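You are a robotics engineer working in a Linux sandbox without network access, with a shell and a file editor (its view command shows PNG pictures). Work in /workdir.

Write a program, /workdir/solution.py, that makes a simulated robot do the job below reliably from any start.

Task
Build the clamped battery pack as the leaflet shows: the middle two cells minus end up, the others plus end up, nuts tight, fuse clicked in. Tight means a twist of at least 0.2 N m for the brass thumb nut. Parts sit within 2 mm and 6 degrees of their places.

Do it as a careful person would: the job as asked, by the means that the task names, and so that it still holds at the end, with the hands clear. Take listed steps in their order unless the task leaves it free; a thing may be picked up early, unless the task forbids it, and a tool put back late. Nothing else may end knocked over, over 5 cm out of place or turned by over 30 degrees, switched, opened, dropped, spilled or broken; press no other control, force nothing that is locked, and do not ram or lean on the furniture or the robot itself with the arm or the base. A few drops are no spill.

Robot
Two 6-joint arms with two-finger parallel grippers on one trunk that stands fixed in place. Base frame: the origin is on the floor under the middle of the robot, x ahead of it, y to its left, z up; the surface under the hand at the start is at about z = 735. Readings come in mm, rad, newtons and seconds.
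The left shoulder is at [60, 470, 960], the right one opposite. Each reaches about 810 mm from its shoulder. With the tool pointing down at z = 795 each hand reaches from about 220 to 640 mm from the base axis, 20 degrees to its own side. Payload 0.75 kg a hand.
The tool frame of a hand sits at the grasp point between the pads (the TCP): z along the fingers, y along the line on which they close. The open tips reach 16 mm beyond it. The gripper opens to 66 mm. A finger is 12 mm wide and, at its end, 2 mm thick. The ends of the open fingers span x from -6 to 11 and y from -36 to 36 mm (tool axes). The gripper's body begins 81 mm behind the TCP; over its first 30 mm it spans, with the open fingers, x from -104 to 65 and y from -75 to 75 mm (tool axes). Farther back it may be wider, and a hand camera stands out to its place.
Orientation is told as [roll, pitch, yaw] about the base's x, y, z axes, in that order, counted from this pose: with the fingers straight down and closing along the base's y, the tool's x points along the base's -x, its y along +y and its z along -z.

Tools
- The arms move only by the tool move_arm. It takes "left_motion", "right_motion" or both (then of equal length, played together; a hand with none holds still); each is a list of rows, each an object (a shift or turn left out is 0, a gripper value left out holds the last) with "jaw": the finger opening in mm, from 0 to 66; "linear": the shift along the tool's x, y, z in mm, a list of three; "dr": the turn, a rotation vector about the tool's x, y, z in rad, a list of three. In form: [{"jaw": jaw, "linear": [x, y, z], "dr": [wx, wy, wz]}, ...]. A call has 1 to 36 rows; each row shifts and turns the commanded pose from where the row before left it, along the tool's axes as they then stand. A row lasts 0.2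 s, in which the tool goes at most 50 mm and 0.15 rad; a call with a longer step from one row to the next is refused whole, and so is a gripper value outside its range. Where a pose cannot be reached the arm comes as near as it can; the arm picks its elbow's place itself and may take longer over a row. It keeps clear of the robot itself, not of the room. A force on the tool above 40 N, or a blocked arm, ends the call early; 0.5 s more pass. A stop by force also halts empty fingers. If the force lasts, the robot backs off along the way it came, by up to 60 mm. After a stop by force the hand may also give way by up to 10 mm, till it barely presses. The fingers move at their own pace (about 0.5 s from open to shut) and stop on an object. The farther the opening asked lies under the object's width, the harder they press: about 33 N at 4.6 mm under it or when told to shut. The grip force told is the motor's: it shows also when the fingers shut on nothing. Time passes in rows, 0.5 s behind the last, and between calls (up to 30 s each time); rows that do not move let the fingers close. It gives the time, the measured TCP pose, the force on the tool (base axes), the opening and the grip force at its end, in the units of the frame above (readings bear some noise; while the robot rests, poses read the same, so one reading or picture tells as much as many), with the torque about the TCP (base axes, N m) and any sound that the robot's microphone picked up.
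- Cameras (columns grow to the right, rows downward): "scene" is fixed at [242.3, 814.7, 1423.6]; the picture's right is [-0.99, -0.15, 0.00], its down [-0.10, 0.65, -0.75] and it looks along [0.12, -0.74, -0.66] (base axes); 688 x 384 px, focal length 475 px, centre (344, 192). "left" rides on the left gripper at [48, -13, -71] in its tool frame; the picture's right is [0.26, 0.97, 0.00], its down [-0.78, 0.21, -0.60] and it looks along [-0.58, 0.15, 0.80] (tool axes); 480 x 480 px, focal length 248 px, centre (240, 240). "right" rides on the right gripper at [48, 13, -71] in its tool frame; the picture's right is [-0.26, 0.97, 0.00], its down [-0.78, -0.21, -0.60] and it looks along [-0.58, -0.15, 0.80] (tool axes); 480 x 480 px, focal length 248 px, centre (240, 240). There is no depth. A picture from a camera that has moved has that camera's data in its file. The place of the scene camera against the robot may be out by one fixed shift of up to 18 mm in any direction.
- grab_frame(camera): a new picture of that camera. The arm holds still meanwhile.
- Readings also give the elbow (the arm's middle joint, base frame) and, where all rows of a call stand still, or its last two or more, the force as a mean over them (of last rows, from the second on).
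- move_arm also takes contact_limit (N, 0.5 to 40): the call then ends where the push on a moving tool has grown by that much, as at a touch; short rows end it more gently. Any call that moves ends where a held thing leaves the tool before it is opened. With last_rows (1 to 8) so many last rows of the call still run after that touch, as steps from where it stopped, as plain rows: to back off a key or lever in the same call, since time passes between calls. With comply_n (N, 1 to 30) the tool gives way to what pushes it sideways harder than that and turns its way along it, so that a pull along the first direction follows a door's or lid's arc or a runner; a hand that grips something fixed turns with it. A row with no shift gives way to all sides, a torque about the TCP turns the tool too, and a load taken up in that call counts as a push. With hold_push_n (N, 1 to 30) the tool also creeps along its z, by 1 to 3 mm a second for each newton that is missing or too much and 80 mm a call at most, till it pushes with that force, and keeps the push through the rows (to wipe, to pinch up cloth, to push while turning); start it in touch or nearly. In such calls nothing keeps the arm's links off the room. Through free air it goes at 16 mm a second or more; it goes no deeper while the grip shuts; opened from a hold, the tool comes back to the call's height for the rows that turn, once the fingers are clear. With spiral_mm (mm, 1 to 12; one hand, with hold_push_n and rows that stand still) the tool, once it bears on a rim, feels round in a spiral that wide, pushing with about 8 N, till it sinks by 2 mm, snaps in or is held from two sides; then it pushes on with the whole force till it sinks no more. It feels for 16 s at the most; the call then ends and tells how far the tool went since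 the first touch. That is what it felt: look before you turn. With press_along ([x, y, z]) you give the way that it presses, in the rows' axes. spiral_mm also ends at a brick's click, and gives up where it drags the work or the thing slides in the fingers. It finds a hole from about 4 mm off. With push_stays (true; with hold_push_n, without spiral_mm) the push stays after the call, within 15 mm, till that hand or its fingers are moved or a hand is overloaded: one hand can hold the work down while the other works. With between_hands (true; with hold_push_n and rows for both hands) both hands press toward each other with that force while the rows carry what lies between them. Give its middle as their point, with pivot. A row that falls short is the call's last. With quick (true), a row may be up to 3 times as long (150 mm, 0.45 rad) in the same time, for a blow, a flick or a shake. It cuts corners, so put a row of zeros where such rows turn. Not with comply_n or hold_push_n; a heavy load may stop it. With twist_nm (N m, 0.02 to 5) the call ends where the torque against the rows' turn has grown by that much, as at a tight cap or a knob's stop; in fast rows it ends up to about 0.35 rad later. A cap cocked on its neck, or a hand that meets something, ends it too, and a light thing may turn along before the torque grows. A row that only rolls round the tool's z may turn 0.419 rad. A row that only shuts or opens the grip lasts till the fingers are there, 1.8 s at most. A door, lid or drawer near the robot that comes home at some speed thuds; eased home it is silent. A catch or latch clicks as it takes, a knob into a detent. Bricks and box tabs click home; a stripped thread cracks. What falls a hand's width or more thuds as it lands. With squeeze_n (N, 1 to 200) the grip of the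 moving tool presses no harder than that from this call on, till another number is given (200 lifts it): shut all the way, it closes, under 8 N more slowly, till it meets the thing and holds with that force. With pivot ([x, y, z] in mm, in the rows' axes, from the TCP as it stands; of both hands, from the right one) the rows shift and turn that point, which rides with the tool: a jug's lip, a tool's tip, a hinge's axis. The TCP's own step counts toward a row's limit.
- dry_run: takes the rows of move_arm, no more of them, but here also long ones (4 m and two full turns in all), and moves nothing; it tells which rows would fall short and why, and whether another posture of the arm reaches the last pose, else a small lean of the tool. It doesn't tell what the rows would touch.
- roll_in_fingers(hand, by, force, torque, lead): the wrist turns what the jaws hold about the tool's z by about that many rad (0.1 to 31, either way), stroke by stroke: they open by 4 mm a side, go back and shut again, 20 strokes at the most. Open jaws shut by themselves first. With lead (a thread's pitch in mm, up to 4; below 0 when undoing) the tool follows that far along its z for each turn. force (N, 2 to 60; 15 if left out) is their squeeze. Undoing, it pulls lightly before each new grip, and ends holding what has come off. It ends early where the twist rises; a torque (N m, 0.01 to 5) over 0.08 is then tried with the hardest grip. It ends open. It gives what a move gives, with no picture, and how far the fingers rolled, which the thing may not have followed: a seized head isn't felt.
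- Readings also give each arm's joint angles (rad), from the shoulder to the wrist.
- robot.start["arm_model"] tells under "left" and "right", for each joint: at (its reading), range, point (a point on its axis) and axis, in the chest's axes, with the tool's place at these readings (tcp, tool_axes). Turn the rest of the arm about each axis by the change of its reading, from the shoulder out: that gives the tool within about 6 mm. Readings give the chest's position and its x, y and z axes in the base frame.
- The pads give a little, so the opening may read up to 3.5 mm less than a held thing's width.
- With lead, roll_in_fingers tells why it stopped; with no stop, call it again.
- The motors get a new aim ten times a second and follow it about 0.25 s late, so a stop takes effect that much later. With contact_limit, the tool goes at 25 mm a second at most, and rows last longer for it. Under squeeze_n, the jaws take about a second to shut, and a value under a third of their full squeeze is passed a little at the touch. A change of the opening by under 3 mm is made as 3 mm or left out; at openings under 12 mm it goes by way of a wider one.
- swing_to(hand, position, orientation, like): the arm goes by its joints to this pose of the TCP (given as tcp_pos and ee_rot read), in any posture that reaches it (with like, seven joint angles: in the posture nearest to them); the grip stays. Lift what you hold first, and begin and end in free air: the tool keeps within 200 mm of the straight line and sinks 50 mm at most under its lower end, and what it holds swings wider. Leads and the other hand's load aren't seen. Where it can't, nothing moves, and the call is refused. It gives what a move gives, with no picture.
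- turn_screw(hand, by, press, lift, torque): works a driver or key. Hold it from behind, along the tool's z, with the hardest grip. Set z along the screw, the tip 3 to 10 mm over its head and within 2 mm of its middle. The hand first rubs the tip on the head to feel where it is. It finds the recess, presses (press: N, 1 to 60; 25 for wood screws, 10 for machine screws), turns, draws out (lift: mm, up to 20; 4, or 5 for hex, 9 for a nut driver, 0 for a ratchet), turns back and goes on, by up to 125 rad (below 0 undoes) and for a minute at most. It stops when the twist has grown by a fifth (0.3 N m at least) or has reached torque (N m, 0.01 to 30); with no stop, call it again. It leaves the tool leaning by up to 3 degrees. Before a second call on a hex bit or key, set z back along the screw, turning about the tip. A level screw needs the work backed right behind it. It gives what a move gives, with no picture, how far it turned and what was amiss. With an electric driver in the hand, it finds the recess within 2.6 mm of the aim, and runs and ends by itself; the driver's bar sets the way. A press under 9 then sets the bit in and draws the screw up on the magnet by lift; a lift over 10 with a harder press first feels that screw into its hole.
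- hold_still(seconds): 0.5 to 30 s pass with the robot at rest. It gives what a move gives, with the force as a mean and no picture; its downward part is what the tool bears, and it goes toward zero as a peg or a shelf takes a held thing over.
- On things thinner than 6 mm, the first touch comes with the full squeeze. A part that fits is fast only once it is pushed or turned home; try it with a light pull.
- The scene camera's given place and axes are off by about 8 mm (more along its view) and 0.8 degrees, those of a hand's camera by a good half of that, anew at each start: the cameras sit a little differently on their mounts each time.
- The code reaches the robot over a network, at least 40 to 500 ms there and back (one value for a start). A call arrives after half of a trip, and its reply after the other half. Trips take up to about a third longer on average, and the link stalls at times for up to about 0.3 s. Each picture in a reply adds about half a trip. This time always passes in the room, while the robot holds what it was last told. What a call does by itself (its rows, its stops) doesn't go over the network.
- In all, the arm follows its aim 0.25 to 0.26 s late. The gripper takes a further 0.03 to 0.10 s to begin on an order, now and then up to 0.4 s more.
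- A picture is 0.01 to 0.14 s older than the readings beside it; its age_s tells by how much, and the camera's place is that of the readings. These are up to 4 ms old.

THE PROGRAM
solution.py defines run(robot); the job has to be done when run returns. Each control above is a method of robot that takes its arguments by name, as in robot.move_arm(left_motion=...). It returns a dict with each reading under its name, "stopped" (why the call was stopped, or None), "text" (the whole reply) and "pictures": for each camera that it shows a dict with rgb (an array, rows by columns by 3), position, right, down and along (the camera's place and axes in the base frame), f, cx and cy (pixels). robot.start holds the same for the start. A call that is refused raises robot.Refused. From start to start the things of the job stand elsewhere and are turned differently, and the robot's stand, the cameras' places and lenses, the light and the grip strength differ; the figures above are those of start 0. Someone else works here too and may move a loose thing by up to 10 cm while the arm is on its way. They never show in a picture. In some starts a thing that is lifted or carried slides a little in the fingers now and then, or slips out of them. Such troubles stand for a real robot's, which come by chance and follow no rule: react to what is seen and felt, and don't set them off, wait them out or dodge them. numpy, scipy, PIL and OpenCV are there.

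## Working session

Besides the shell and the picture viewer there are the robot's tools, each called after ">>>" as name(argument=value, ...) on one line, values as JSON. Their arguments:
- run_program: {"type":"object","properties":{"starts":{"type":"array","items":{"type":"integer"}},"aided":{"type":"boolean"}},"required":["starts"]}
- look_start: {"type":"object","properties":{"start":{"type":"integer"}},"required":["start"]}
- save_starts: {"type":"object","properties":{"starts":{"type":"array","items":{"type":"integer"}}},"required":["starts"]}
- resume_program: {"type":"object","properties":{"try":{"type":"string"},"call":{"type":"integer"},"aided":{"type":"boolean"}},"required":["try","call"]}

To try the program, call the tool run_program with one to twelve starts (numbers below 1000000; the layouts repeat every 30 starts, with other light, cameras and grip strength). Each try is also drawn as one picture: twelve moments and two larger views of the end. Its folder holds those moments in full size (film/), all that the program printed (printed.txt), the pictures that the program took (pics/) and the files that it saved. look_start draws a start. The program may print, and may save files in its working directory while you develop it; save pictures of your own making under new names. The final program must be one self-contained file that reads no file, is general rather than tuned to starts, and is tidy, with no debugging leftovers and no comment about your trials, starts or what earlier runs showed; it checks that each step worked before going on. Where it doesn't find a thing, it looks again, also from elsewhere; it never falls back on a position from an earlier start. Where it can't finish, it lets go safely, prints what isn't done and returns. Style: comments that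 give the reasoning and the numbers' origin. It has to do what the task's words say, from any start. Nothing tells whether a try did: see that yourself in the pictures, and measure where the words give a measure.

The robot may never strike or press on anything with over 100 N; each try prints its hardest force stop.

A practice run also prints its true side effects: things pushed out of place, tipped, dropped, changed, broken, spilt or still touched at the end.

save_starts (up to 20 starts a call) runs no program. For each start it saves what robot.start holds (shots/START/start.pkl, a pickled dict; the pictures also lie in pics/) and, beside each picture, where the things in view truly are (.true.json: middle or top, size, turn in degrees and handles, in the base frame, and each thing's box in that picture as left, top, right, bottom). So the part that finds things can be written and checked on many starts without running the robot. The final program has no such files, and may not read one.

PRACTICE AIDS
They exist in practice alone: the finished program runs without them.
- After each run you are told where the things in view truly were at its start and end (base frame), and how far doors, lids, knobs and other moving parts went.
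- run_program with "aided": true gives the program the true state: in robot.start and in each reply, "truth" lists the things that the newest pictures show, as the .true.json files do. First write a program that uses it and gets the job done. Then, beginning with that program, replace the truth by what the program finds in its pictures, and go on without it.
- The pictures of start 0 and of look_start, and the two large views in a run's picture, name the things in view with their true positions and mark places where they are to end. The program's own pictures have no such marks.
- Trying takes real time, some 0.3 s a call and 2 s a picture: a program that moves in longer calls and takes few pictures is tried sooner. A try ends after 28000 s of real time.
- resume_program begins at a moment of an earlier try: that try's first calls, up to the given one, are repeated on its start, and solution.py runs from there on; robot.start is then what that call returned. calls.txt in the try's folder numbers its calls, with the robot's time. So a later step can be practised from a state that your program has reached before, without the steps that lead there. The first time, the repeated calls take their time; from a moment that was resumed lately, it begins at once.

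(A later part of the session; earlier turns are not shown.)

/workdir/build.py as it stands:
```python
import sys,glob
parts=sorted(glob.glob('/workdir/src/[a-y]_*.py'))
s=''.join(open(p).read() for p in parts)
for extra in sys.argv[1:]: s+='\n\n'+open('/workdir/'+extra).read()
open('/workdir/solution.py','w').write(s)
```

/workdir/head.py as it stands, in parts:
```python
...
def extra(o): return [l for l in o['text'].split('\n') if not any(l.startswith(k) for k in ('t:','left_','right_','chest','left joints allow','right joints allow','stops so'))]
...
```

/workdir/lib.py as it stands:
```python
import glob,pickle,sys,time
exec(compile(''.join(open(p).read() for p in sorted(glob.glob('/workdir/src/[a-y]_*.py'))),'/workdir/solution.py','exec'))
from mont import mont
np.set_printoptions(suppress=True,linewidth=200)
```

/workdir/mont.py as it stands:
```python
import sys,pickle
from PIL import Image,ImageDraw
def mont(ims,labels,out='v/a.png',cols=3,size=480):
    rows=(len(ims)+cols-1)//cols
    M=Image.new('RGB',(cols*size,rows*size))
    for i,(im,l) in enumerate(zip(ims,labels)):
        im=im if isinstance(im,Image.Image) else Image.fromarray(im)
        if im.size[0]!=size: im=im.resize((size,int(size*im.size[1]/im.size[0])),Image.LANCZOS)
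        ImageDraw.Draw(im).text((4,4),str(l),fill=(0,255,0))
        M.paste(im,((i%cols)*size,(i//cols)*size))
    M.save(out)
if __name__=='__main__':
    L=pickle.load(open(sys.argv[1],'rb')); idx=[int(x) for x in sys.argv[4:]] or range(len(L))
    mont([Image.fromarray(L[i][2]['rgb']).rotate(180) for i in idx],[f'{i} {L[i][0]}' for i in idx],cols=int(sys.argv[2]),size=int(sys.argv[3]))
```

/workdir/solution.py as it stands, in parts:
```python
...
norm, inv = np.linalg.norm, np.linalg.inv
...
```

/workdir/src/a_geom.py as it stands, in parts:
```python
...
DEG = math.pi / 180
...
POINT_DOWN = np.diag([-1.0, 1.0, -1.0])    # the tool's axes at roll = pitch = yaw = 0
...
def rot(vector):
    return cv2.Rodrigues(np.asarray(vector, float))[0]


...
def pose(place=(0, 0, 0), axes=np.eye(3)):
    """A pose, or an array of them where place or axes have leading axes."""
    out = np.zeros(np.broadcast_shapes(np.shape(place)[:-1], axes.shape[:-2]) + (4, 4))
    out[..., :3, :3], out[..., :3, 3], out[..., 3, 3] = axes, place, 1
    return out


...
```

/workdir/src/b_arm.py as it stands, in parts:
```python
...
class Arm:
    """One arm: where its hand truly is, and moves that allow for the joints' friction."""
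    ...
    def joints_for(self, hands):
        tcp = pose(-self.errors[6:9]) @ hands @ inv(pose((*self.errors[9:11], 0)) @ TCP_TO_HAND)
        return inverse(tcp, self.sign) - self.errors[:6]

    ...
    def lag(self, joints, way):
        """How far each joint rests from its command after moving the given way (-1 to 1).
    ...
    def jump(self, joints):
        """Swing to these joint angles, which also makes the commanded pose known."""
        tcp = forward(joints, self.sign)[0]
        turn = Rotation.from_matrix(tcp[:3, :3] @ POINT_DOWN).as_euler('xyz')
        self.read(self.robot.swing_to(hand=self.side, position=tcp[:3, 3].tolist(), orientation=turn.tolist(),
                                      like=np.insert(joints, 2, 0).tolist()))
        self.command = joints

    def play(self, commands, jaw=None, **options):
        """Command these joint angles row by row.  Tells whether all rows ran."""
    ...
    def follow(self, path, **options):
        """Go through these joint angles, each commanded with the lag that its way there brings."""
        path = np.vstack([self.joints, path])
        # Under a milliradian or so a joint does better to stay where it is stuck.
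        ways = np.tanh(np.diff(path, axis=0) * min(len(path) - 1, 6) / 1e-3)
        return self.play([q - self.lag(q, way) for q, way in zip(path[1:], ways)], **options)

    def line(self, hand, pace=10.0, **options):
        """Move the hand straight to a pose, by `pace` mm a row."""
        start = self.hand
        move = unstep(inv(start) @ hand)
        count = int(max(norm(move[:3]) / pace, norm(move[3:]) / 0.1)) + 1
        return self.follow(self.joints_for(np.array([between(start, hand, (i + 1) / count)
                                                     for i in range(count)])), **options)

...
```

>>> run_program(starts=[0,1,2,3,4,5,6,7,8,9,10,11], aided=true)

```text
start 0: the program ran to its end; ended at 298 s after 174 calls; force stops 0; side effects: none; picture: runs/010_start0/film.png
truly, at the start (base frame, mm): pack base middle [447.0, 146.0, 786.0], turned -80.0 degrees; narrow copper plate middle [309.0, 413.0, 749.0], turned -99.0 degrees; wide copper plate middle [301.0, 363.0, 749.0], turned -99.0 degrees; wide copper plate middle [291.0, 296.0, 749.0], turned -99.0 degrees; narrow copper plate middle [283.0, 243.0, 749.0], turned -99.0 degrees; lower cell frame middle [411.0, 349.0, 741.0], turned -101.0 degrees; pack cell middle [296.0, -1.0, 767.0], turned -105.0 degrees; pack cell middle [362.0, -98.0, 771.0], turned -83.0 degrees; pack cell middle [325.0, -144.0, 771.0], turned -83.0 degrees; pack cell middle [357.0, -56.0, 771.0], turned -83.0 degrees; pack cell middle [320.0, -103.0, 771.0], turned -83.0 degrees; pack cell middle [367.0, -139.0, 771.0], turned -83.0 degrees; spacer sleeve middle [464.0, -44.0, 758.0], turned 15.0 degrees; spacer sleeve middle [595.0, 41.0, 758.0], turned -118.0 degrees; upper cell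 frame middle [534.0, 332.0, 740.0], turned -77.0 degrees; terminal plate middle [567.0, 121.0, 744.0], turned 172.0 degrees
truly, at the end (base frame, mm): pack base middle [447.0, 146.0, 786.0], turned -80.0 degrees; narrow copper plate middle [309.0, 413.0, 749.0], turned -99.0 degrees; wide copper plate middle [301.0, 363.0, 749.0], turned -99.0 degrees; wide copper plate middle [291.0, 296.0, 749.0], turned -99.0 degrees; narrow copper plate middle [283.0, 243.0, 749.0], turned -99.0 degrees; lower cell frame middle [411.0, 349.0, 741.0], turned -101.0 degrees; pack cell middle [296.0, -1.0, 767.0], turned -105.0 degrees; pack cell middle [325.0, -144.0, 771.0], turned -83.0 degrees; pack cell middle [357.0, -56.0, 771.0], turned -83.0 degrees; pack cell middle [320.0, -103.0, 771.0], turned -83.0 degrees; pack cell middle [367.0, -139.0, 771.0], turned -83.0 degrees; spacer sleeve middle [464.0, -44.0, 758.0], turned 15.0 degrees; spacer sleeve middle [595.0, 41.0, 758.0], turned -118.0 degrees; upper cell frame middle [534.0, 332.0, 740.0], turned -77.0 degrees; terminal plate middle [567.0, 121.0, 744.0], turned 172.0 degrees; brass thumb nut middle [575.0, -43.0, 742.0], turned 138.0 degrees

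start 1: the program ran to its end; ended at 246 s after 174 calls; force stops 0; side effects: none; picture: runs/010_start1/film.png
truly, at the start (base frame, mm): pack base middle [434.0, -117.0, 786.0], turned 9.0 degrees; narrow copper plate middle [290.0, 205.0, 749.0], turned -90.0 degrees; wide copper plate middle [290.0, 155.0, 749.0], turned -90.0 degrees; wide copper plate middle [290.0, 87.0, 749.0], turned -90.0 degrees; narrow copper plate middle [290.0, 33.0, 749.0], turned -90.0 degrees; lower cell frame middle [421.0, 156.0, 741.0], turned 75.0 degrees; pack cell middle [313.0, -244.0, 771.0], turned -100.0 degrees; pack cell middle [347.0, -293.0, 771.0], turned -100.0 degrees; pack cell middle [299.0, -327.0, 771.0], turned -100.0 degrees; pack cell middle [354.0, -251.0, 771.0], turned -100.0 degrees; pack cell middle [306.0, -286.0, 771.0], turned -100.0 degrees; pack cell middle [340.0, -334.0, 771.0], turned -100.0 degrees; spacer sleeve middle [552.0, -204.0, 758.0], turned 13.0 degrees; spacer sleeve middle [468.0, -196.0, 758.0], turned -167.0 degrees; upper cell frame middle [582.0, 50.0, 740.0], turned -67.0 degrees; terminal plate middle [606.0, -115.0, 744.0], turned -1.0 degrees
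truly, at the end (base frame, mm): pack base middle [434.0, -117.0, 786.0], turned 9.0 degrees; narrow copper plate middle [290.0, 205.0, 749.0], turned -90.0 degrees; wide copper plate middle [290.0, 155.0, 749.0], turned -90.0 degrees; wide copper plate middle [290.0, 87.0, 749.0], turned -90.0 degrees; narrow copper plate middle [290.0, 33.0, 749.0], turned -90.0 degrees; lower cell frame middle [421.0, 156.0, 741.0], turned 75.0 degrees; spacer sleeve middle [552.0, -204.0, 758.0], turned 13.0 degrees; spacer sleeve middle [468.0, -196.0, 758.0], turned -167.0 degrees; upper cell frame middle [582.0, 50.0, 740.0], turned -67.0 degrees; terminal plate middle [606.0, -115.0, 744.0], turned -1.0 degrees; brass thumb nut middle [662.0, -191.0, 742.0], turned -70.0 degrees; brass thumb nut middle [521.0, -250.0, 742.0], turned -25.0 degrees; yellow fuse middle [463.0, -298.0, 740.0], turned 114.0 degrees; cell block middle [327.0, -289.0, 746.0], turned -100.0 degrees; dust blower middle [365.0, 410.0, 779.0], turned -90.0 degrees; lens spray middle [365.0, 340.0, 779.0], turned -90.0 degrees

start 2: the program ran to its end; ended at 276 s after 174 calls; force stops 0; side effects: none; picture: runs/010_start2/film.png
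truly, at the start (base frame, mm): pack base middle [535.0, -12.0, 786.0], turned -122.0 degrees; narrow copper plate middle [468.0, 331.0, 749.0], turned -94.0 degrees; wide copper plate middle [464.0, 281.0, 749.0], turned -94.0 degrees; wide copper plate middle [459.0, 213.0, 749.0], turned -94.0 degrees; narrow copper plate middle [455.0, 159.0, 749.0], turned -94.0 degrees; lower cell frame middle [379.0, 53.0, 741.0], turned -6.0 degrees; pack cell middle [356.0, -67.0, 771.0], turned -101.0 degrees; pack cell middle [390.0, -116.0, 771.0], turned -101.0 degrees; pack cell middle [340.0, -150.0, 771.0], turned -101.0 degrees; pack cell middle [397.0, -75.0, 771.0], turned -101.0 degrees; pack cell middle [348.0, -109.0, 771.0], turned -101.0 degrees; pack cell middle [382.0, -158.0, 771.0], turned -101.0 degrees; spacer sleeve middle [552.0, 133.0, 758.0], turned 100.0 degrees; spacer sleeve middle [632.0, 104.0, 758.0], turned 102.0 degrees; upper cell frame middle [538.0, 301.0, 740.0], turned -91.0 degrees; terminal plate middle [661.0, 225.0, 744.0], turned 93.0 degrees
truly, at the end (base frame, mm): pack base middle [535.0, -12.0, 786.0], turned -122.0 degrees; narrow copper plate middle [468.0, 331.0, 749.0], turned -94.0 degrees; wide copper plate middle [464.0, 281.0, 749.0], turned -94.0 degrees; wide copper plate middle [459.0, 213.0, 749.0], turned -94.0 degrees; narrow copper plate middle [455.0, 159.0, 749.0], turned -94.0 degrees; lower cell frame middle [379.0, 53.0, 741.0], turned -6.0 degrees; pack cell middle [356.0, -67.0, 771.0], turned -101.0 degrees; pack cell middle [390.0, -116.0, 771.0], turned -101.0 degrees; pack cell middle [340.0, -150.0, 771.0], turned -101.0 degrees; pack cell middle [397.0, -75.0, 771.0], turned -101.0 degrees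; pack cell middle [348.0, -109.0, 771.0], turned -101.0 degrees; pack cell middle [382.0, -158.0, 771.0], turned -101.0 degrees; spacer sleeve middle [552.0, 133.0, 758.0], turned 100.0 degrees; spacer sleeve middle [632.0, 104.0, 758.0], turned 102.0 degrees; upper cell frame middle [538.0, 301.0, 740.0], turned -91.0 degrees; terminal plate middle [661.0, 225.0, 744.0], turned 93.0 degrees

start 3: the program ran to its end; ended at 239 s after 174 calls; force stops 0; side effects: none; picture: runs/010_start3/film.png
truly, at the start (base frame, mm): pack base middle [420.0, 165.0, 786.0], turned 103.0 degrees; narrow copper plate middle [320.0, 312.0, 749.0], turned -89.0 degrees; wide copper plate middle [320.0, 262.0, 749.0], turned -89.0 degrees; wide copper plate middle [321.0, 194.0, 749.0], turned -89.0 degrees; narrow copper plate middle [322.0, 140.0, 749.0], turned -89.0 degrees; lower cell frame middle [424.0, -2.0, 741.0], turned -157.0 degrees; pack cell middle [358.0, -170.0, 771.0], turned -71.0 degrees; pack cell middle [412.0, -197.0, 771.0], turned -71.0 degrees; pack cell middle [385.0, -250.0, 771.0], turned -71.0 degrees; pack cell middle [398.0, -157.0, 771.0], turned -71.0 degrees; pack cell middle [372.0, -210.0, 771.0], turned -71.0 degrees; pack cell middle [425.0, -236.0, 771.0], turned -71.0 degrees; spacer sleeve middle [556.0, -228.0, 758.0], turned -34.0 degrees; spacer sleeve middle [398.0, -102.0, 758.0], turned -152.0 degrees; upper cell frame middle [554.0, 204.0, 740.0], turned -108.0 degrees; terminal plate middle [582.0, -4.0, 744.0], turned -48.0 degrees
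truly, at the end (base frame, mm): pack base middle [420.0, 165.0, 786.0], turned 103.0 degrees; narrow copper plate middle [320.0, 312.0, 749.0], turned -89.0 degrees; wide copper plate middle [320.0, 262.0, 749.0], turned -89.0 degrees; wide copper plate middle [321.0, 194.0, 749.0], turned -89.0 degrees; narrow copper plate middle [322.0, 140.0, 749.0], turned -89.0 degrees; lower cell frame middle [424.0, -2.0, 741.0], turned -157.0 degrees; pack cell middle [358.0, -170.0, 771.0], turned -71.0 degrees; pack cell middle [412.0, -197.0, 771.0], turned -71.0 degrees; pack cell middle [385.0, -250.0, 771.0], turned -71.0 degrees; pack cell middle [398.0, -157.0, 771.0], turned -71.0 degrees; pack cell middle [372.0, -210.0, 771.0], turned -71.0 degrees; pack cell middle [425.0, -236.0, 771.0], turned -71.0 degrees; spacer sleeve middle [556.0, -228.0, 758.0], turned -34.0 degrees; spacer sleeve middle [398.0, -102.0, 758.0], turned -152.0 degrees; upper cell frame middle [554.0, 204.0, 740.0], turned -108.0 degrees; terminal plate middle [582.0, -4.0, 744.0], turned -48.0 degrees

start 4: the program ran to its end; ended at 297 s after 174 calls; force stops 0; side effects: none; picture: runs/010_start4/film.png
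truly, at the start (base frame, mm): pack base middle [424.0, -24.0, 786.0], turned -84.0 degrees; narrow copper plate middle [319.0, 285.0, 749.0], turned -82.0 degrees; wide copper plate middle [326.0, 236.0, 749.0], turned -82.0 degrees; wide copper plate middle [336.0, 169.0, 749.0], turned -82.0 degrees; narrow copper plate middle [344.0, 115.0, 749.0], turned -82.0 degrees; lower cell frame middle [428.0, 245.0, 741.0], turned -85.0 degrees; pack cell middle [403.0, -152.0, 771.0], turned -108.0 degrees; pack cell middle [431.0, -205.0, 771.0], turned -108.0 degrees; pack cell middle [378.0, -232.0, 771.0], turned -108.0 degrees; pack cell middle [444.0, -165.0, 771.0], turned -108.0 degrees; pack cell middle [391.0, -192.0, 771.0], turned -108.0 degrees; pack cell middle [418.0, -245.0, 771.0], turned -108.0 degrees; spacer sleeve middle [547.0, -192.0, 758.0], turned 11.0 degrees; spacer sleeve middle [293.0, -194.0, 758.0], turned -130.0 degrees; upper cell frame middle [556.0, 190.0, 740.0], turned -91.0 degrees; terminal plate middle [580.0, 40.0, 744.0], turned -116.0 degrees
truly, at the end (base frame, mm): pack base middle [424.0, -24.0, 786.0], turned -84.0 degrees; lower cell frame middle [428.0, 245.0, 741.0], turned -85.0 degrees; pack cell middle [403.0, -152.0, 771.0], turned -108.0 degrees; pack cell middle [431.0, -205.0, 771.0], turned -108.0 degrees; pack cell middle [378.0, -232.0, 771.0], turned -108.0 degrees; pack cell middle [444.0, -165.0, 771.0], turned -108.0 degrees; pack cell middle [391.0, -192.0, 771.0], turned -108.0 degrees; pack cell middle [418.0, -245.0, 771.0], turned -108.0 degrees; spacer sleeve middle [547.0, -192.0, 758.0], turned 11.0 degrees; spacer sleeve middle [293.0, -194.0, 758.0], turned -130.0 degrees; upper cell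 frame middle [556.0, 190.0, 740.0], turned -91.0 degrees; terminal plate middle [580.0, 40.0, 744.0], turned -116.0 degrees; brass thumb nut middle [573.0, -93.0, 742.0], turned 1.0 degrees; brass thumb nut middle [503.0, -118.0, 742.0], turned -71.0 degrees; yellow fuse middle [607.0, -180.0, 756.0], turned -96.0 degrees; cell block middle [411.0, -199.0, 746.0], turned -108.0 degrees

start 5: the program ran to its end; ended at 249 s after 174 calls; force stops 0; side effects: none; picture: runs/010_start5/film.png
truly, at the start (base frame, mm): pack base middle [297.0, 8.0, 786.0], turned 103.0 degrees; narrow copper plate middle [304.0, 308.0, 749.0], turned -94.0 degrees; wide copper plate middle [301.0, 258.0, 749.0], turned -94.0 degrees; wide copper plate middle [296.0, 190.0, 749.0], turned -94.0 degrees; narrow copper plate middle [293.0, 136.0, 749.0], turned -94.0 degrees; lower cell frame middle [486.0, 13.0, 741.0], turned -83.0 degrees; pack cell middle [347.0, -127.0, 771.0], turned -86.0 degrees; pack cell middle [392.0, -165.0, 771.0], turned -86.0 degrees; pack cell middle [353.0, -210.0, 771.0], turned -86.0 degrees; pack cell middle [389.0, -123.0, 771.0], turned -86.0 degrees; pack cell middle [350.0, -169.0, 771.0], turned -86.0 degrees; pack cell middle [395.0, -207.0, 771.0], turned -86.0 degrees; spacer sleeve middle [647.0, -179.0, 758.0], turned 177.0 degrees; spacer sleeve middle [420.0, -38.0, 758.0], turned -74.0 degrees; upper cell frame middle [448.0, 220.0, 740.0], turned -72.0 degrees; terminal plate middle [600.0, 54.0, 744.0], turned 63.0 degrees
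truly, at the end (base frame, mm): pack base middle [297.0, 8.0, 786.0], turned 103.0 degrees; narrow copper plate middle [304.0, 308.0, 749.0], turned -94.0 degrees; wide copper plate middle [301.0, 258.0, 749.0], turned -94.0 degrees; wide copper plate middle [296.0, 190.0, 749.0], turned -94.0 degrees; narrow copper plate middle [293.0, 136.0, 749.0], turned -94.0 degrees; lower cell frame middle [486.0, 13.0, 741.0], turned -83.0 degrees; pack cell middle [347.0, -127.0, 771.0], turned -86.0 degrees; pack cell middle [392.0, -165.0, 771.0], turned -86.0 degrees; pack cell middle [353.0, -210.0, 771.0], turned -86.0 degrees; pack cell middle [389.0, -123.0, 771.0], turned -86.0 degrees; pack cell middle [350.0, -169.0, 771.0], turned -86.0 degrees; pack cell middle [395.0, -207.0, 771.0], turned -86.0 degrees; spacer sleeve middle [647.0, -179.0, 758.0], turned 177.0 degrees; spacer sleeve middle [420.0, -38.0, 758.0], turned -74.0 degrees; upper cell frame middle [448.0, 220.0, 740.0], turned -72.0 degrees; terminal plate middle [600.0, 54.0, 744.0], turned 63.0 degrees

start 6: the program ran to its end; ended at 288 s after 174 calls; force stops 0; side effects: none; picture: runs/010_start6/film.png
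truly, at the start (base frame, mm): pack base middle [332.0, 85.0, 786.0], turned 20.0 degrees; narrow copper plate middle [336.0, 442.0, 749.0], turned -99.0 degrees; wide copper plate middle [329.0, 392.0, 749.0], turned -99.0 degrees; wide copper plate middle [318.0, 325.0, 749.0], turned -99.0 degrees; narrow copper plate middle [310.0, 272.0, 749.0], turned -99.0 degrees; lower cell frame middle [501.0, 167.0, 741.0], turned 90.0 degrees; pack cell middle [328.0, -15.0, 771.0], turned -95.0 degrees; pack cell middle [366.0, -61.0, 771.0], turned -95.0 degrees; pack cell middle [320.0, -99.0, 771.0], turned -95.0 degrees; pack cell middle [370.0, -19.0, 771.0], turned -95.0 degrees; pack cell middle [324.0, -57.0, 771.0], turned -95.0 degrees; pack cell middle [362.0, -103.0, 771.0], turned -95.0 degrees; spacer sleeve middle [450.0, 275.0, 758.0], turned 145.0 degrees; spacer sleeve middle [619.0, 297.0, 758.0], turned -125.0 degrees; upper cell frame middle [419.0, 374.0, 740.0], turned -89.0 degrees; terminal plate middle [574.0, 195.0, 744.0], turned -91.0 degrees
truly, at the end (base frame, mm): pack base middle [332.0, 85.0, 786.0], turned 20.0 degrees; narrow copper plate middle [336.0, 442.0, 749.0], turned -99.0 degrees; wide copper plate middle [329.0, 392.0, 749.0], turned -99.0 degrees; wide copper plate middle [318.0, 325.0, 749.0], turned -99.0 degrees; narrow copper plate middle [310.0, 272.0, 749.0], turned -99.0 degrees; lower cell frame middle [501.0, 167.0, 741.0], turned 90.0 degrees; pack cell middle [366.0, -61.0, 771.0], turned -95.0 degrees; pack cell middle [370.0, -19.0, 771.0], turned -95.0 degrees; pack cell middle [324.0, -57.0, 771.0], turned -95.0 degrees; pack cell middle [362.0, -103.0, 771.0], turned -95.0 degrees; spacer sleeve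 middle [450.0, 275.0, 758.0], turned 145.0 degrees; spacer sleeve middle [619.0, 297.0, 758.0], turned -125.0 degrees; upper cell frame middle [419.0, 374.0, 740.0], turned -89.0 degrees; terminal plate middle [574.0, 195.0, 744.0], turned -91.0 degrees; brass thumb nut middle [577.0, 7.0, 742.0], turned 95.0 degrees; brass thumb nut middle [480.0, -26.0, 742.0], turned 9.0 degrees

start 7: the program ran to its end; ended at 267 s after 174 calls; force stops 0; side effects: none; picture: runs/010_start7/film.png
truly, at the start (base frame, mm): pack base middle [331.0, 158.0, 786.0], turned -177.0 degrees; narrow copper plate middle [315.0, 514.0, 749.0], turned -102.0 degrees; wide copper plate middle [305.0, 465.0, 749.0], turned -102.0 degrees; wide copper plate middle [291.0, 399.0, 749.0], turned -102.0 degrees; narrow copper plate middle [280.0, 346.0, 749.0], turned -102.0 degrees; lower cell frame middle [409.0, 381.0, 741.0], turned 106.0 degrees; pack cell middle [294.0, 41.0, 771.0], turned -62.0 degrees; pack cell middle [351.0, 24.0, 771.0], turned -62.0 degrees; pack cell middle [333.0, -33.0, 771.0], turned -62.0 degrees; pack cell middle [331.0, 61.0, 771.0], turned -62.0 degrees; pack cell middle [314.0, 4.0, 771.0], turned -62.0 degrees; pack cell middle [370.0, -13.0, 771.0], turned -62.0 degrees; spacer sleeve middle [429.0, 247.0, 758.0], turned 100.0 degrees; spacer sleeve middle [527.0, 139.0, 758.0], turned 87.0 degrees; upper cell frame middle [520.0, 412.0, 740.0], turned -68.0 degrees; terminal plate middle [519.0, 236.0, 744.0], turned -141.0 degrees
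truly, at the end (base frame, mm): pack base middle [331.0, 158.0, 786.0], turned -177.0 degrees; narrow copper plate middle [315.0, 514.0, 749.0], turned -102.0 degrees; wide copper plate middle [305.0, 465.0, 749.0], turned -102.0 degrees; wide copper plate middle [291.0, 399.0, 749.0], turned -102.0 degrees; narrow copper plate middle [280.0, 346.0, 749.0], turned -102.0 degrees; lower cell frame middle [409.0, 381.0, 741.0], turned 106.0 degrees; pack cell middle [294.0, 41.0, 771.0], turned -62.0 degrees; pack cell middle [351.0, 24.0, 771.0], turned -62.0 degrees; pack cell middle [333.0, -33.0, 771.0], turned -62.0 degrees; pack cell middle [331.0, 61.0, 771.0], turned -62.0 degrees; pack cell middle [314.0, 4.0, 771.0], turned -62.0 degrees; pack cell middle [370.0, -13.0, 771.0], turned -62.0 degrees; spacer sleeve middle [429.0, 247.0, 758.0], turned 100.0 degrees; spacer sleeve middle [527.0, 139.0, 758.0], turned 87.0 degrees; upper cell frame middle [520.0, 412.0, 740.0], turned -68.0 degrees; terminal plate middle [519.0, 236.0, 744.0], turned -141.0 degrees

start 8: the program ran to its end; ended at 243 s after 174 calls; force stops 0; side effects: none; picture: runs/010_start8/film.png
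truly, at the start (base frame, mm): pack base middle [335.0, 66.0, 786.0], turned -166.0 degrees; narrow copper plate middle [287.0, 363.0, 749.0], turned -94.0 degrees; wide copper plate middle [284.0, 314.0, 749.0], turned -94.0 degrees; wide copper plate middle [280.0, 246.0, 749.0], turned -94.0 degrees; narrow copper plate middle [276.0, 192.0, 749.0], turned -94.0 degrees; lower cell frame middle [372.0, 223.0, 741.0], turned -97.0 degrees; pack cell middle [298.0, -85.0, 771.0], turned -80.0 degrees; pack cell middle [346.0, -119.0, 771.0], turned -80.0 degrees; pack cell middle [312.0, -167.0, 771.0], turned -80.0 degrees; pack cell middle [339.0, -77.0, 771.0], turned -80.0 degrees; pack cell middle [305.0, -126.0, 771.0], turned -80.0 degrees; pack cell middle [354.0, -160.0, 771.0], turned -80.0 degrees; spacer sleeve middle [620.0, -169.0, 758.0], turned -135.0 degrees; spacer sleeve middle [463.0, 152.0, 758.0], turned -24.0 degrees; upper cell frame middle [498.0, 286.0, 740.0], turned -119.0 degrees; terminal plate middle [507.0, 49.0, 744.0], turned 169.0 degrees
truly, at the end (base frame, mm): pack base middle [335.0, 66.0, 786.0], turned -166.0 degrees; narrow copper plate middle [287.0, 363.0, 749.0], turned -94.0 degrees; wide copper plate middle [284.0, 314.0, 749.0], turned -94.0 degrees; wide copper plate middle [280.0, 246.0, 749.0], turned -94.0 degrees; narrow copper plate middle [276.0, 192.0, 749.0], turned -94.0 degrees; lower cell frame middle [372.0, 223.0, 741.0], turned -97.0 degrees; pack cell middle [298.0, -85.0, 771.0], turned -80.0 degrees; pack cell middle [339.0, -77.0, 771.0], turned -80.0 degrees; spacer sleeve middle [620.0, -169.0, 758.0], turned -135.0 degrees; spacer sleeve middle [463.0, 152.0, 758.0], turned -24.0 degrees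; upper cell frame middle [498.0, 286.0, 740.0], turned -119.0 degrees; terminal plate middle [507.0, 49.0, 744.0], turned 169.0 degrees; brass thumb nut middle [433.0, -109.0, 742.0], turned 111.0 degrees; brass thumb nut middle [431.0, -31.0, 742.0], turned -74.0 degrees; yellow fuse middle [564.0, -102.0, 756.0], turned -86.0 degrees; fuse stand middle [564.0, -102.0, 742.0], turned -86.0 degrees

start 9: the program ran to its end; ended at 263 s after 174 calls; force stops 0; side effects: none; picture: runs/010_start9/film.png
truly, at the start (base frame, mm): pack base middle [464.0, -21.0, 786.0], turned -93.0 degrees; narrow copper plate middle [301.0, 294.0, 749.0], turned -87.0 degrees; wide copper plate middle [303.0, 244.0, 749.0], turned -87.0 degrees; wide copper plate middle [307.0, 176.0, 749.0], turned -87.0 degrees; narrow copper plate middle [310.0, 122.0, 749.0], turned -87.0 degrees; lower cell frame middle [419.0, 174.0, 741.0], turned -94.0 degrees; pack cell middle [297.0, -112.0, 771.0], turned -98.0 degrees; pack cell middle [333.0, -160.0, 771.0], turned -98.0 degrees; pack cell middle [285.0, -196.0, 771.0], turned -98.0 degrees; pack cell middle [339.0, -119.0, 771.0], turned -98.0 degrees; pack cell middle [291.0, -154.0, 771.0], turned -98.0 degrees; pack cell middle [327.0, -202.0, 771.0], turned -98.0 degrees; spacer sleeve middle [507.0, -220.0, 758.0], turned -56.0 degrees; spacer sleeve middle [362.0, -9.0, 758.0], turned 159.0 degrees; upper cell frame middle [503.0, 234.0, 740.0], turned -97.0 degrees; terminal plate middle [581.0, 69.0, 744.0], turned -15.0 degrees
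truly, at the end (base frame, mm): pack base middle [464.0, -21.0, 786.0], turned -93.0 degrees; wide copper plate middle [303.0, 244.0, 749.0], turned -87.0 degrees; wide copper plate middle [307.0, 176.0, 749.0], turned -87.0 degrees; lower cell frame middle [419.0, 174.0, 741.0], turned -94.0 degrees; pack cell middle [327.0, -202.0, 771.0], turned -98.0 degrees; spacer sleeve middle [507.0, -220.0, 758.0], turned -56.0 degrees; spacer sleeve middle [362.0, -9.0, 758.0], turned 159.0 degrees; upper cell frame middle [503.0, 234.0, 740.0], turned -97.0 degrees; terminal plate middle [581.0, 69.0, 744.0], turned -15.0 degrees; brass thumb nut middle [582.0, -44.0, 742.0], turned -57.0 degrees; brass thumb nut middle [550.0, -163.0, 742.0], turned -53.0 degrees; yellow fuse middle [613.0, -211.0, 756.0], turned -84.0 degrees; fuse stand middle [613.0, -211.0, 742.0], turned -84.0 degrees; swab tube middle [365.0, 375.0, 773.0], turned -90.0 degrees; copper penlight middle [535.0, -390.0, 745.0], turned -87.0 degrees; plate rest middle [305.0, 204.0, 741.0], turned 3.0 degrees

start 10: the program ran to its end; ended at 239 s after 174 calls; force stops 0; side effects: none; picture: runs/010_start10/film.png
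truly, at the start (base frame, mm): pack base middle [429.0, -85.0, 786.0], turned 4.0 degrees; narrow copper plate middle [373.0, 288.0, 749.0], turned -110.0 degrees; wide copper plate middle [357.0, 241.0, 749.0], turned -110.0 degrees; wide copper plate middle [334.0, 177.0, 749.0], turned -110.0 degrees; narrow copper plate middle [316.0, 126.0, 749.0], turned -110.0 degrees; lower cell frame middle [371.0, 17.0, 741.0], turned 159.0 degrees; pack cell middle [353.0, -161.0, 771.0], turned -89.0 degrees; pack cell middle [396.0, -202.0, 771.0], turned -89.0 degrees; pack cell middle [355.0, -245.0, 771.0], turned -89.0 degrees; pack cell middle [395.0, -160.0, 771.0], turned -89.0 degrees; pack cell middle [354.0, -203.0, 771.0], turned -89.0 degrees; pack cell middle [397.0, -244.0, 771.0], turned -89.0 degrees; spacer sleeve middle [607.0, -124.0, 758.0], turned 35.0 degrees; spacer sleeve middle [537.0, -145.0, 758.0], turned -88.0 degrees; upper cell frame middle [492.0, 221.0, 740.0], turned -88.0 degrees; terminal plate middle [598.0, 256.0, 744.0], turned 92.0 degrees
truly, at the end (base frame, mm): pack base middle [429.0, -85.0, 786.0], turned 4.0 degrees; narrow copper plate middle [373.0, 288.0, 749.0], turned -110.0 degrees; wide copper plate middle [357.0, 241.0, 749.0], turned -110.0 degrees; wide copper plate middle [334.0, 177.0, 749.0], turned -110.0 degrees; narrow copper plate middle [316.0, 126.0, 749.0], turned -110.0 degrees; lower cell frame middle [371.0, 17.0, 741.0], turned 159.0 degrees; pack cell middle [353.0, -161.0, 771.0], turned -89.0 degrees; pack cell middle [396.0, -202.0, 771.0], turned -89.0 degrees; pack cell middle [355.0, -245.0, 771.0], turned -89.0 degrees; pack cell middle [395.0, -160.0, 771.0], turned -89.0 degrees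; pack cell middle [354.0, -203.0, 771.0], turned -89.0 degrees; pack cell middle [397.0, -244.0, 771.0], turned -89.0 degrees; spacer sleeve middle [607.0, -124.0, 758.0], turned 35.0 degrees; spacer sleeve middle [537.0, -145.0, 758.0], turned -88.0 degrees; upper cell frame middle [492.0, 221.0, 740.0], turned -88.0 degrees; terminal plate middle [598.0, 256.0, 744.0], turned 92.0 degrees

start 11: the program ran to its end; ended at 250 s after 174 calls; force stops 0; side effects: none; picture: runs/010_start11/film.png
truly, at the start (base frame, mm): pack base middle [402.0, 33.0, 786.0], turned -179.0 degrees; narrow copper plate middle [309.0, 361.0, 749.0], turned -90.0 degrees; wide copper plate middle [309.0, 311.0, 749.0], turned -90.0 degrees; wide copper plate middle [308.0, 243.0, 749.0], turned -90.0 degrees; narrow copper plate middle [308.0, 189.0, 749.0], turned -90.0 degrees; lower cell frame middle [404.0, 337.0, 741.0], turned 85.0 degrees; pack cell middle [285.0, -44.0, 771.0], turned -94.0 degrees; pack cell middle [324.0, -89.0, 771.0], turned -94.0 degrees; pack cell middle [280.0, -128.0, 771.0], turned -94.0 degrees; pack cell middle [327.0, -47.0, 771.0], turned -94.0 degrees; pack cell middle [282.0, -86.0, 771.0], turned -94.0 degrees; pack cell middle [322.0, -131.0, 771.0], turned -94.0 degrees; spacer sleeve middle [530.0, 222.0, 758.0], turned 34.0 degrees; spacer sleeve middle [353.0, 126.0, 758.0], turned -29.0 degrees; upper cell frame middle [507.0, 338.0, 740.0], turned -109.0 degrees; terminal plate middle [555.0, 101.0, 744.0], turned -22.0 degrees
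truly, at the end (base frame, mm): pack base middle [402.0, 33.0, 786.0], turned -179.0 degrees; narrow copper plate middle [309.0, 361.0, 749.0], turned -90.0 degrees; wide copper plate middle [309.0, 311.0, 749.0], turned -90.0 degrees; wide copper plate middle [308.0, 243.0, 749.0], turned -90.0 degrees; narrow copper plate middle [308.0, 189.0, 749.0], turned -90.0 degrees; lower cell frame middle [404.0, 337.0, 741.0], turned 85.0 degrees; pack cell middle [285.0, -44.0, 771.0], turned -94.0 degrees; pack cell middle [324.0, -89.0, 771.0], turned -94.0 degrees; pack cell middle [280.0, -128.0, 771.0], turned -94.0 degrees; pack cell middle [327.0, -47.0, 771.0], turned -94.0 degrees; pack cell middle [282.0, -86.0, 771.0], turned -94.0 degrees; pack cell middle [322.0, -131.0, 771.0], turned -94.0 degrees; spacer sleeve middle [530.0, 222.0, 758.0], turned 34.0 degrees; spacer sleeve middle [353.0, 126.0, 758.0], turned -29.0 degrees; upper cell frame middle [507.0, 338.0, 740.0], turned -109.0 degrees; terminal plate middle [555.0, 101.0, 744.0], turned -22.0 degrees
```

```bash
cd /workdir
cat > m9.py <<'E'
from lib import *
E=[];TR={}
for st in range(12):
    D=pickle.load(open(f'runs/010_start{st}/log.pkl','rb')); E+=D[-1]['E']
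    for d in D[:-1]:
        for t in d['truth'] or []: TR.setdefault(t['name'],{})[st]=t
for m in range(6):
    e=np.array([x[3] for x in E if x[0]==m]); print('mode',m)
    for k in range(e.shape[1]): print('  mean',e[:,k,:3].mean(0).round(2),'sd',e[:,k,:3].std(0).round(2),'rot',(e[:,k,3:].std(0)*57).round(2),'lat p50/p90',np.percentile(norm(e[:,k,:2],axis=1),[50,90]).round(2))
for n,v in TR.items():
    if 'plate' in n and 'rest' not in n or 'frame' in n: continue
    print(n,[(s,t['centre'],t['yaw'],t['tilt']) for s,t in list(v.items())[:12 if n in('yellow fuse',) or 'leaf' in n else 2]],list(v.values())[0]['size'])
D=pickle.load(open(f'runs/010_start4/log.pkl','rb')); V=[d for d in D if d['tag']=='view']
mont([np.rot90(d['pic']['rgb'],2) for d in V],[d['side'] for d in V],cols=5,size=384)
E
python3 m9.py
```

```text
mode 0
  mean [ 0.28 -0.08  1.17] sd [0.88 0.7  0.88] rot [0.15 0.16 0.1 ] lat p50/p90 [1.01 1.94]
  mean [ 0.16 -0.02  0.77] sd [0.8  0.65 1.43] rot [0.14 0.14 0.1 ] lat p50/p90 [0.93 1.58]
  mean [0.11 0.03 0.84] sd [0.86 0.6  1.4 ] rot [0.14 0.16 0.11] lat p50/p90 [0.97 1.48]
  mean [-0.1   0.05  0.57] sd [0.68 0.64 1.38] rot [0.13 0.16 0.08] lat p50/p90 [0.68 1.66]
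mode 1
  mean [ 0.23 -0.03  1.43] sd [0.72 0.68 1.08] rot [0.14 0.13 0.13] lat p50/p90 [0.88 1.47]
  mean [ 0.2  -0.05  1.27] sd [0.88 0.57 1.18] rot [0.14 0.17 0.11] lat p50/p90 [0.99 1.5 ]
  mean [ 0.02 -0.08  0.68] sd [0.88 0.55 1.62] rot [0.16 0.17 0.12] lat p50/p90 [0.75 1.56]
  mean [ 0.03 -0.05  0.87] sd [0.86 0.48 1.44] rot [0.19 0.17 0.11] lat p50/p90 [0.85 1.42]
mode 2
  mean [ 0.25 -0.32  1.48] sd [0.85 0.83 0.92] rot [0.15 0.16 0.11] lat p50/p90 [0.99 1.89]
  mean [-0.26  0.03 -0.35] sd [0.81 0.58 1.44] rot [0.15 0.17 0.11] lat p50/p90 [0.76 1.41]
  mean [0.17 0.09 0.23] sd [0.68 0.48 1.52] rot [0.13 0.14 0.11] lat p50/p90 [0.66 1.2 ]
  mean [-0.03 -0.01 -0.16] sd [0.8  0.57 1.65] rot [0.15 0.17 0.1 ] lat p50/p90 [0.8  1.45]
mode 3
  mean [ 0.33 -0.12  1.33] sd [0.98 0.71 1.03] rot [0.13 0.14 0.14] lat p50/p90 [1.11 1.87]
  mean [-0.31 -0.08 -0.11] sd [0.96 0.49 1.72] rot [0.22 0.19 0.12] lat p50/p90 [0.88 1.59]
  mean [-0.17  0.13 -0.25] sd [1.28 0.48 2.  ] rot [0.19 0.16 0.12] lat p50/p90 [0.99 2.27]
  mean [-0.22 -0.04  0.34] sd [1.05 0.52 1.98] rot [0.13 0.16 0.12] lat p50/p90 [0.95 1.89]
mode 4
  mean [ 0.18 -0.24  1.26] sd [0.89 0.82 1.28] rot [0.12 0.12 0.14] lat p50/p90 [1.05 1.76]
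  mean [ 0.06 -0.13  0.58] sd [0.92 0.76 1.3 ] rot [0.18 0.15 0.12] lat p50/p90 [0.89 1.56]
  mean [-0.47 -0.11 -0.42] sd [0.83 0.7  1.55] rot [0.18 0.17 0.11] lat p50/p90 [0.99 1.68]
  mean [-0.26 -0.18  0.05] sd [1.14 0.65 1.5 ] rot [0.17 0.19 0.15] lat p50/p90 [0.99 2.03]
  mean [-0.02 -0.05  0.96] sd [1.05 0.65 1.77] rot [0.15 0.18 0.13] lat p50/p90 [0.95 1.8 ]
mode 5
  mean [ 0.   -0.19  1.17] sd [0.75 0.82 1.1 ] rot [0.14 0.14 0.13] lat p50/p90 [0.89 1.79]
  mean [-0.03 -0.09 -0.1 ] sd [0.93 0.55 1.43] rot [0.18 0.15 0.11] lat p50/p90 [0.65 1.73]
  mean [-0.36 -0.09 -1.28] sd [0.98 0.59 1.75] rot [0.18 0.16 0.11] lat p50/p90 [0.7  1.56]
  mean [-0.05 -0.03  0.25] sd [0.87 0.47 1.72] rot [0.14 0.13 0.1 ] lat p50/p90 [0.66 1.47]
  mean [0.13 0.02 0.97] sd [0.68 0.45 1.56] rot [0.15 0.14 0.12] lat p50/p90 [0.72 1.33]
pack base [(0, [447.0, 146.0, 786.0], -80.0, 0), (1, [434.0, -117.0, 786.0], 9.0, 0)] [124.0, 58.0, 102.0]
pack cell [(0, [367.0, -139.0, 771.0], -83.0, 0), (1, [340.0, -334.0, 771.0], -100.0, 0)] [18.0, 18.0, 65.0]
spacer sleeve [(0, [595.0, 41.0, 758.0], -118.0, 0), (1, [468.0, -196.0, 758.0], -167.0, 0)] [16.0, 16.0, 46.0]
brass thumb nut [(3, [488.0, -104.0, 742.0], -66.0, 0), (6, [577.0, 7.0, 742.0], 95.0, 0)] [25.0, 25.0, 14.0]
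```

View /workdir/v/a.png

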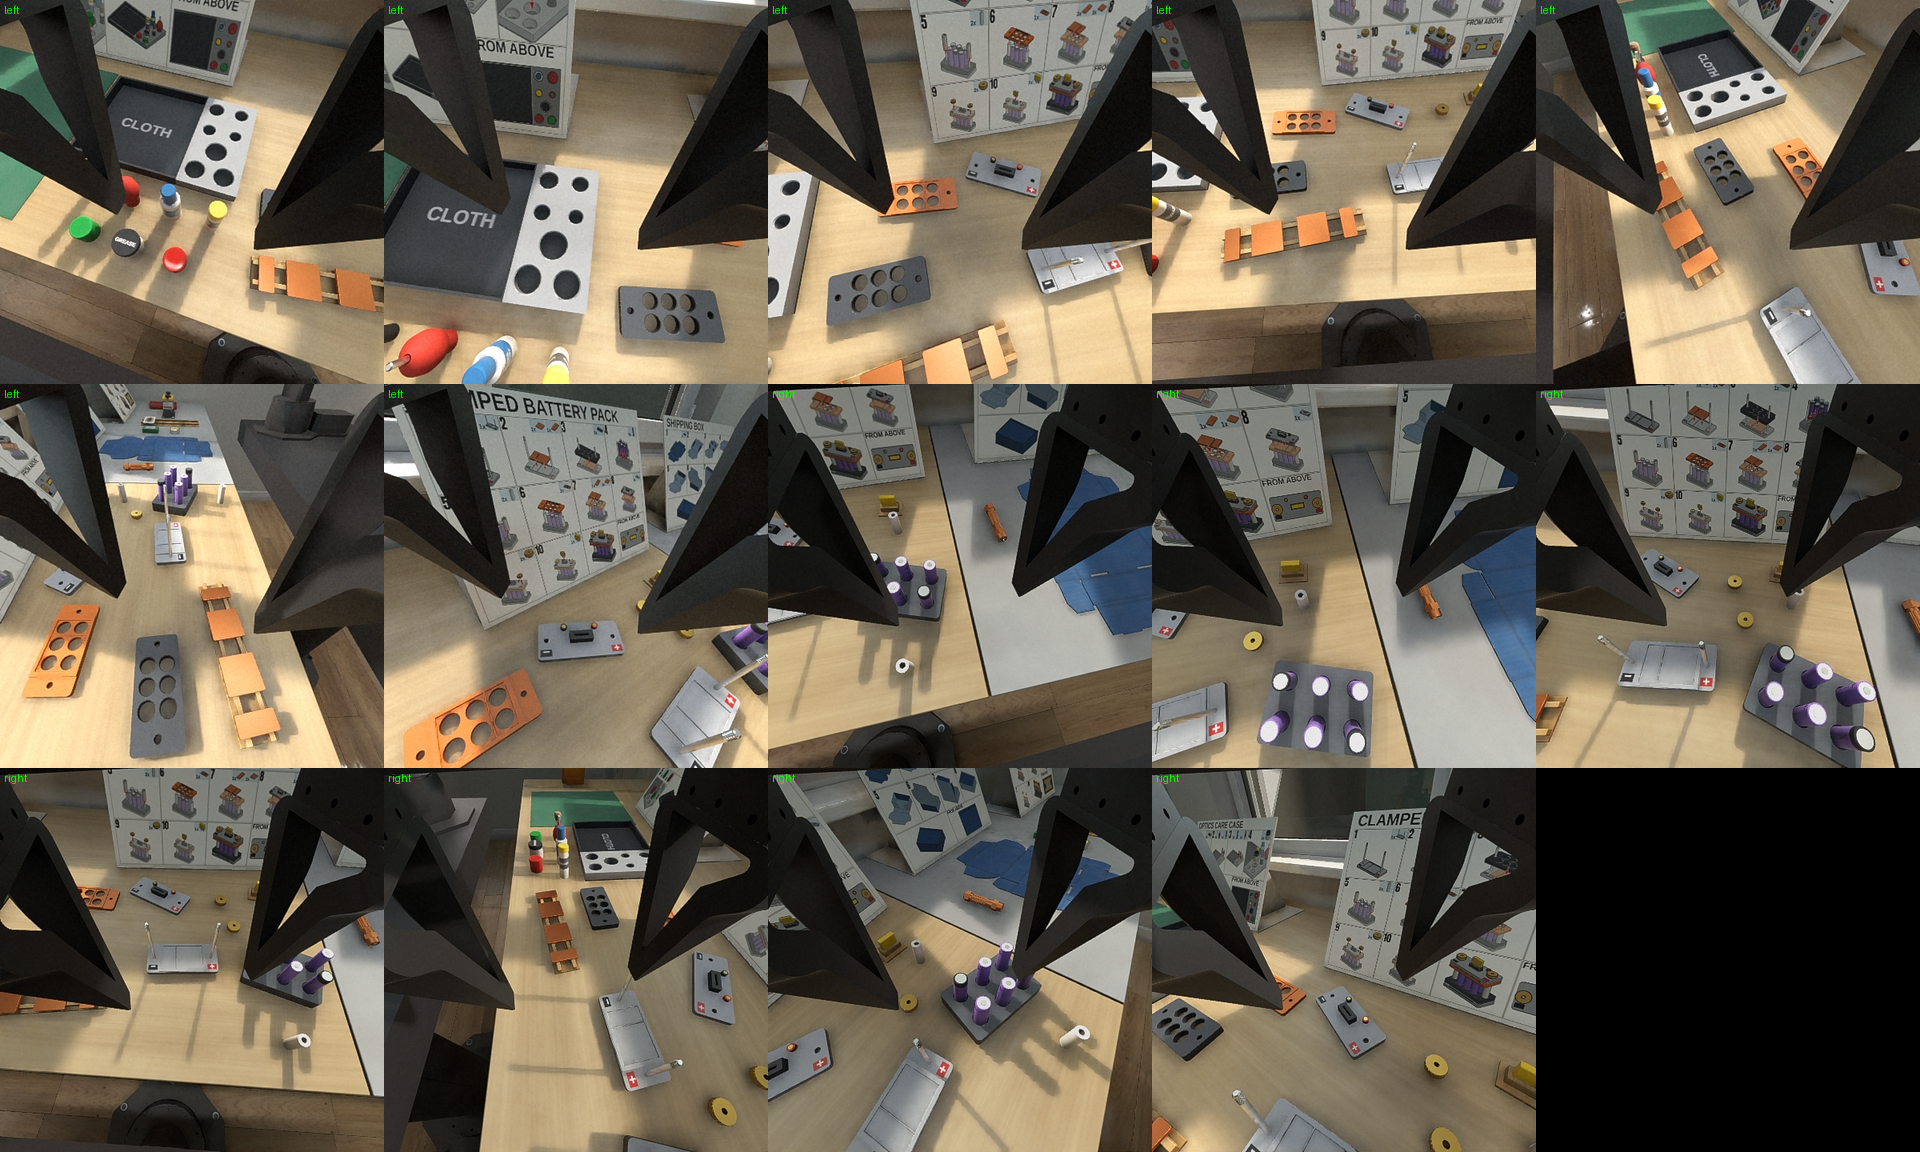

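```bash
cd /workdir
cat > p_pulse.py <<'E'
import pickle
def aim(x,y,z,yaw,tilt): return pose((x,y,z),rot(Z*yaw*DEG)@rot(-Y*tilt*DEG)@POINT_DOWN)
def run(robot):
    D=[]; A=[Arm(robot,s) for s in('left','right')]
    def go(a,h):
        q=a.joints_for(h); n=int(abs(q-a.joints).max()/.1)+2; s=(1-np.cos(np.arange(1,n+1)/n*np.pi))/2
        if not a.follow(a.joints+(q-a.joints)*s[:,None]): print('stop',a.text[-300:])
    try:
        for a in A: a.jump(a.joints_for(aim(300,400*a.sign,980,0,-10)))
        rng=np.random.default_rng(int(robot.start['left_tcp_pos'][0]*10)); a=A[1]
        for i in range(8):
            r=rng.uniform(430,560); t=rng.choice([0,0,15]); r+=t*3; az=rng.uniform(35,55)
            h=aim(60+r*np.cos(az*DEG),-470+r*np.sin(az*DEG),870,az+(rng.uniform(-90,90) if t==0 else 0),t); go(a,pose(Z*30)@h); a.line(h)
            q=a.joints; a.play([q-a.lag(q,0)]); D.append(('relax',q,0*q,a.joints-q))
            for k in range(48):
                q=a.joints; c=q-a.lag(q,0); p=np.zeros(6); mode=k%4
                js=(0,4) if mode<2 else (2,3)
                for j in js: p[j]=rng.choice([-1,1])*rng.uniform(*{0:(2,11),4:(4,24),2:(8,30),3:(2,18)}[j])*1e-3
                a.play([c+p,c] if mode%2==0 else [c+p,c+p,c]); D.append(('pulse%d'%(mode%2),q,p,a.joints-q))
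            for k in range(5):
                q=a.joints; c=q-a.lag(q,0); g=q+[0,.008,0,0,0,0]; c[1]=(g-a.lag(g,1))[1]; a.play([c]); D.append(('dip',q,g-q,a.joints-q))
    finally: pickle.dump(D,open('log.pkl','wb'))
E
python3 build.py p_pulse.py
```

```text
(no output)
```

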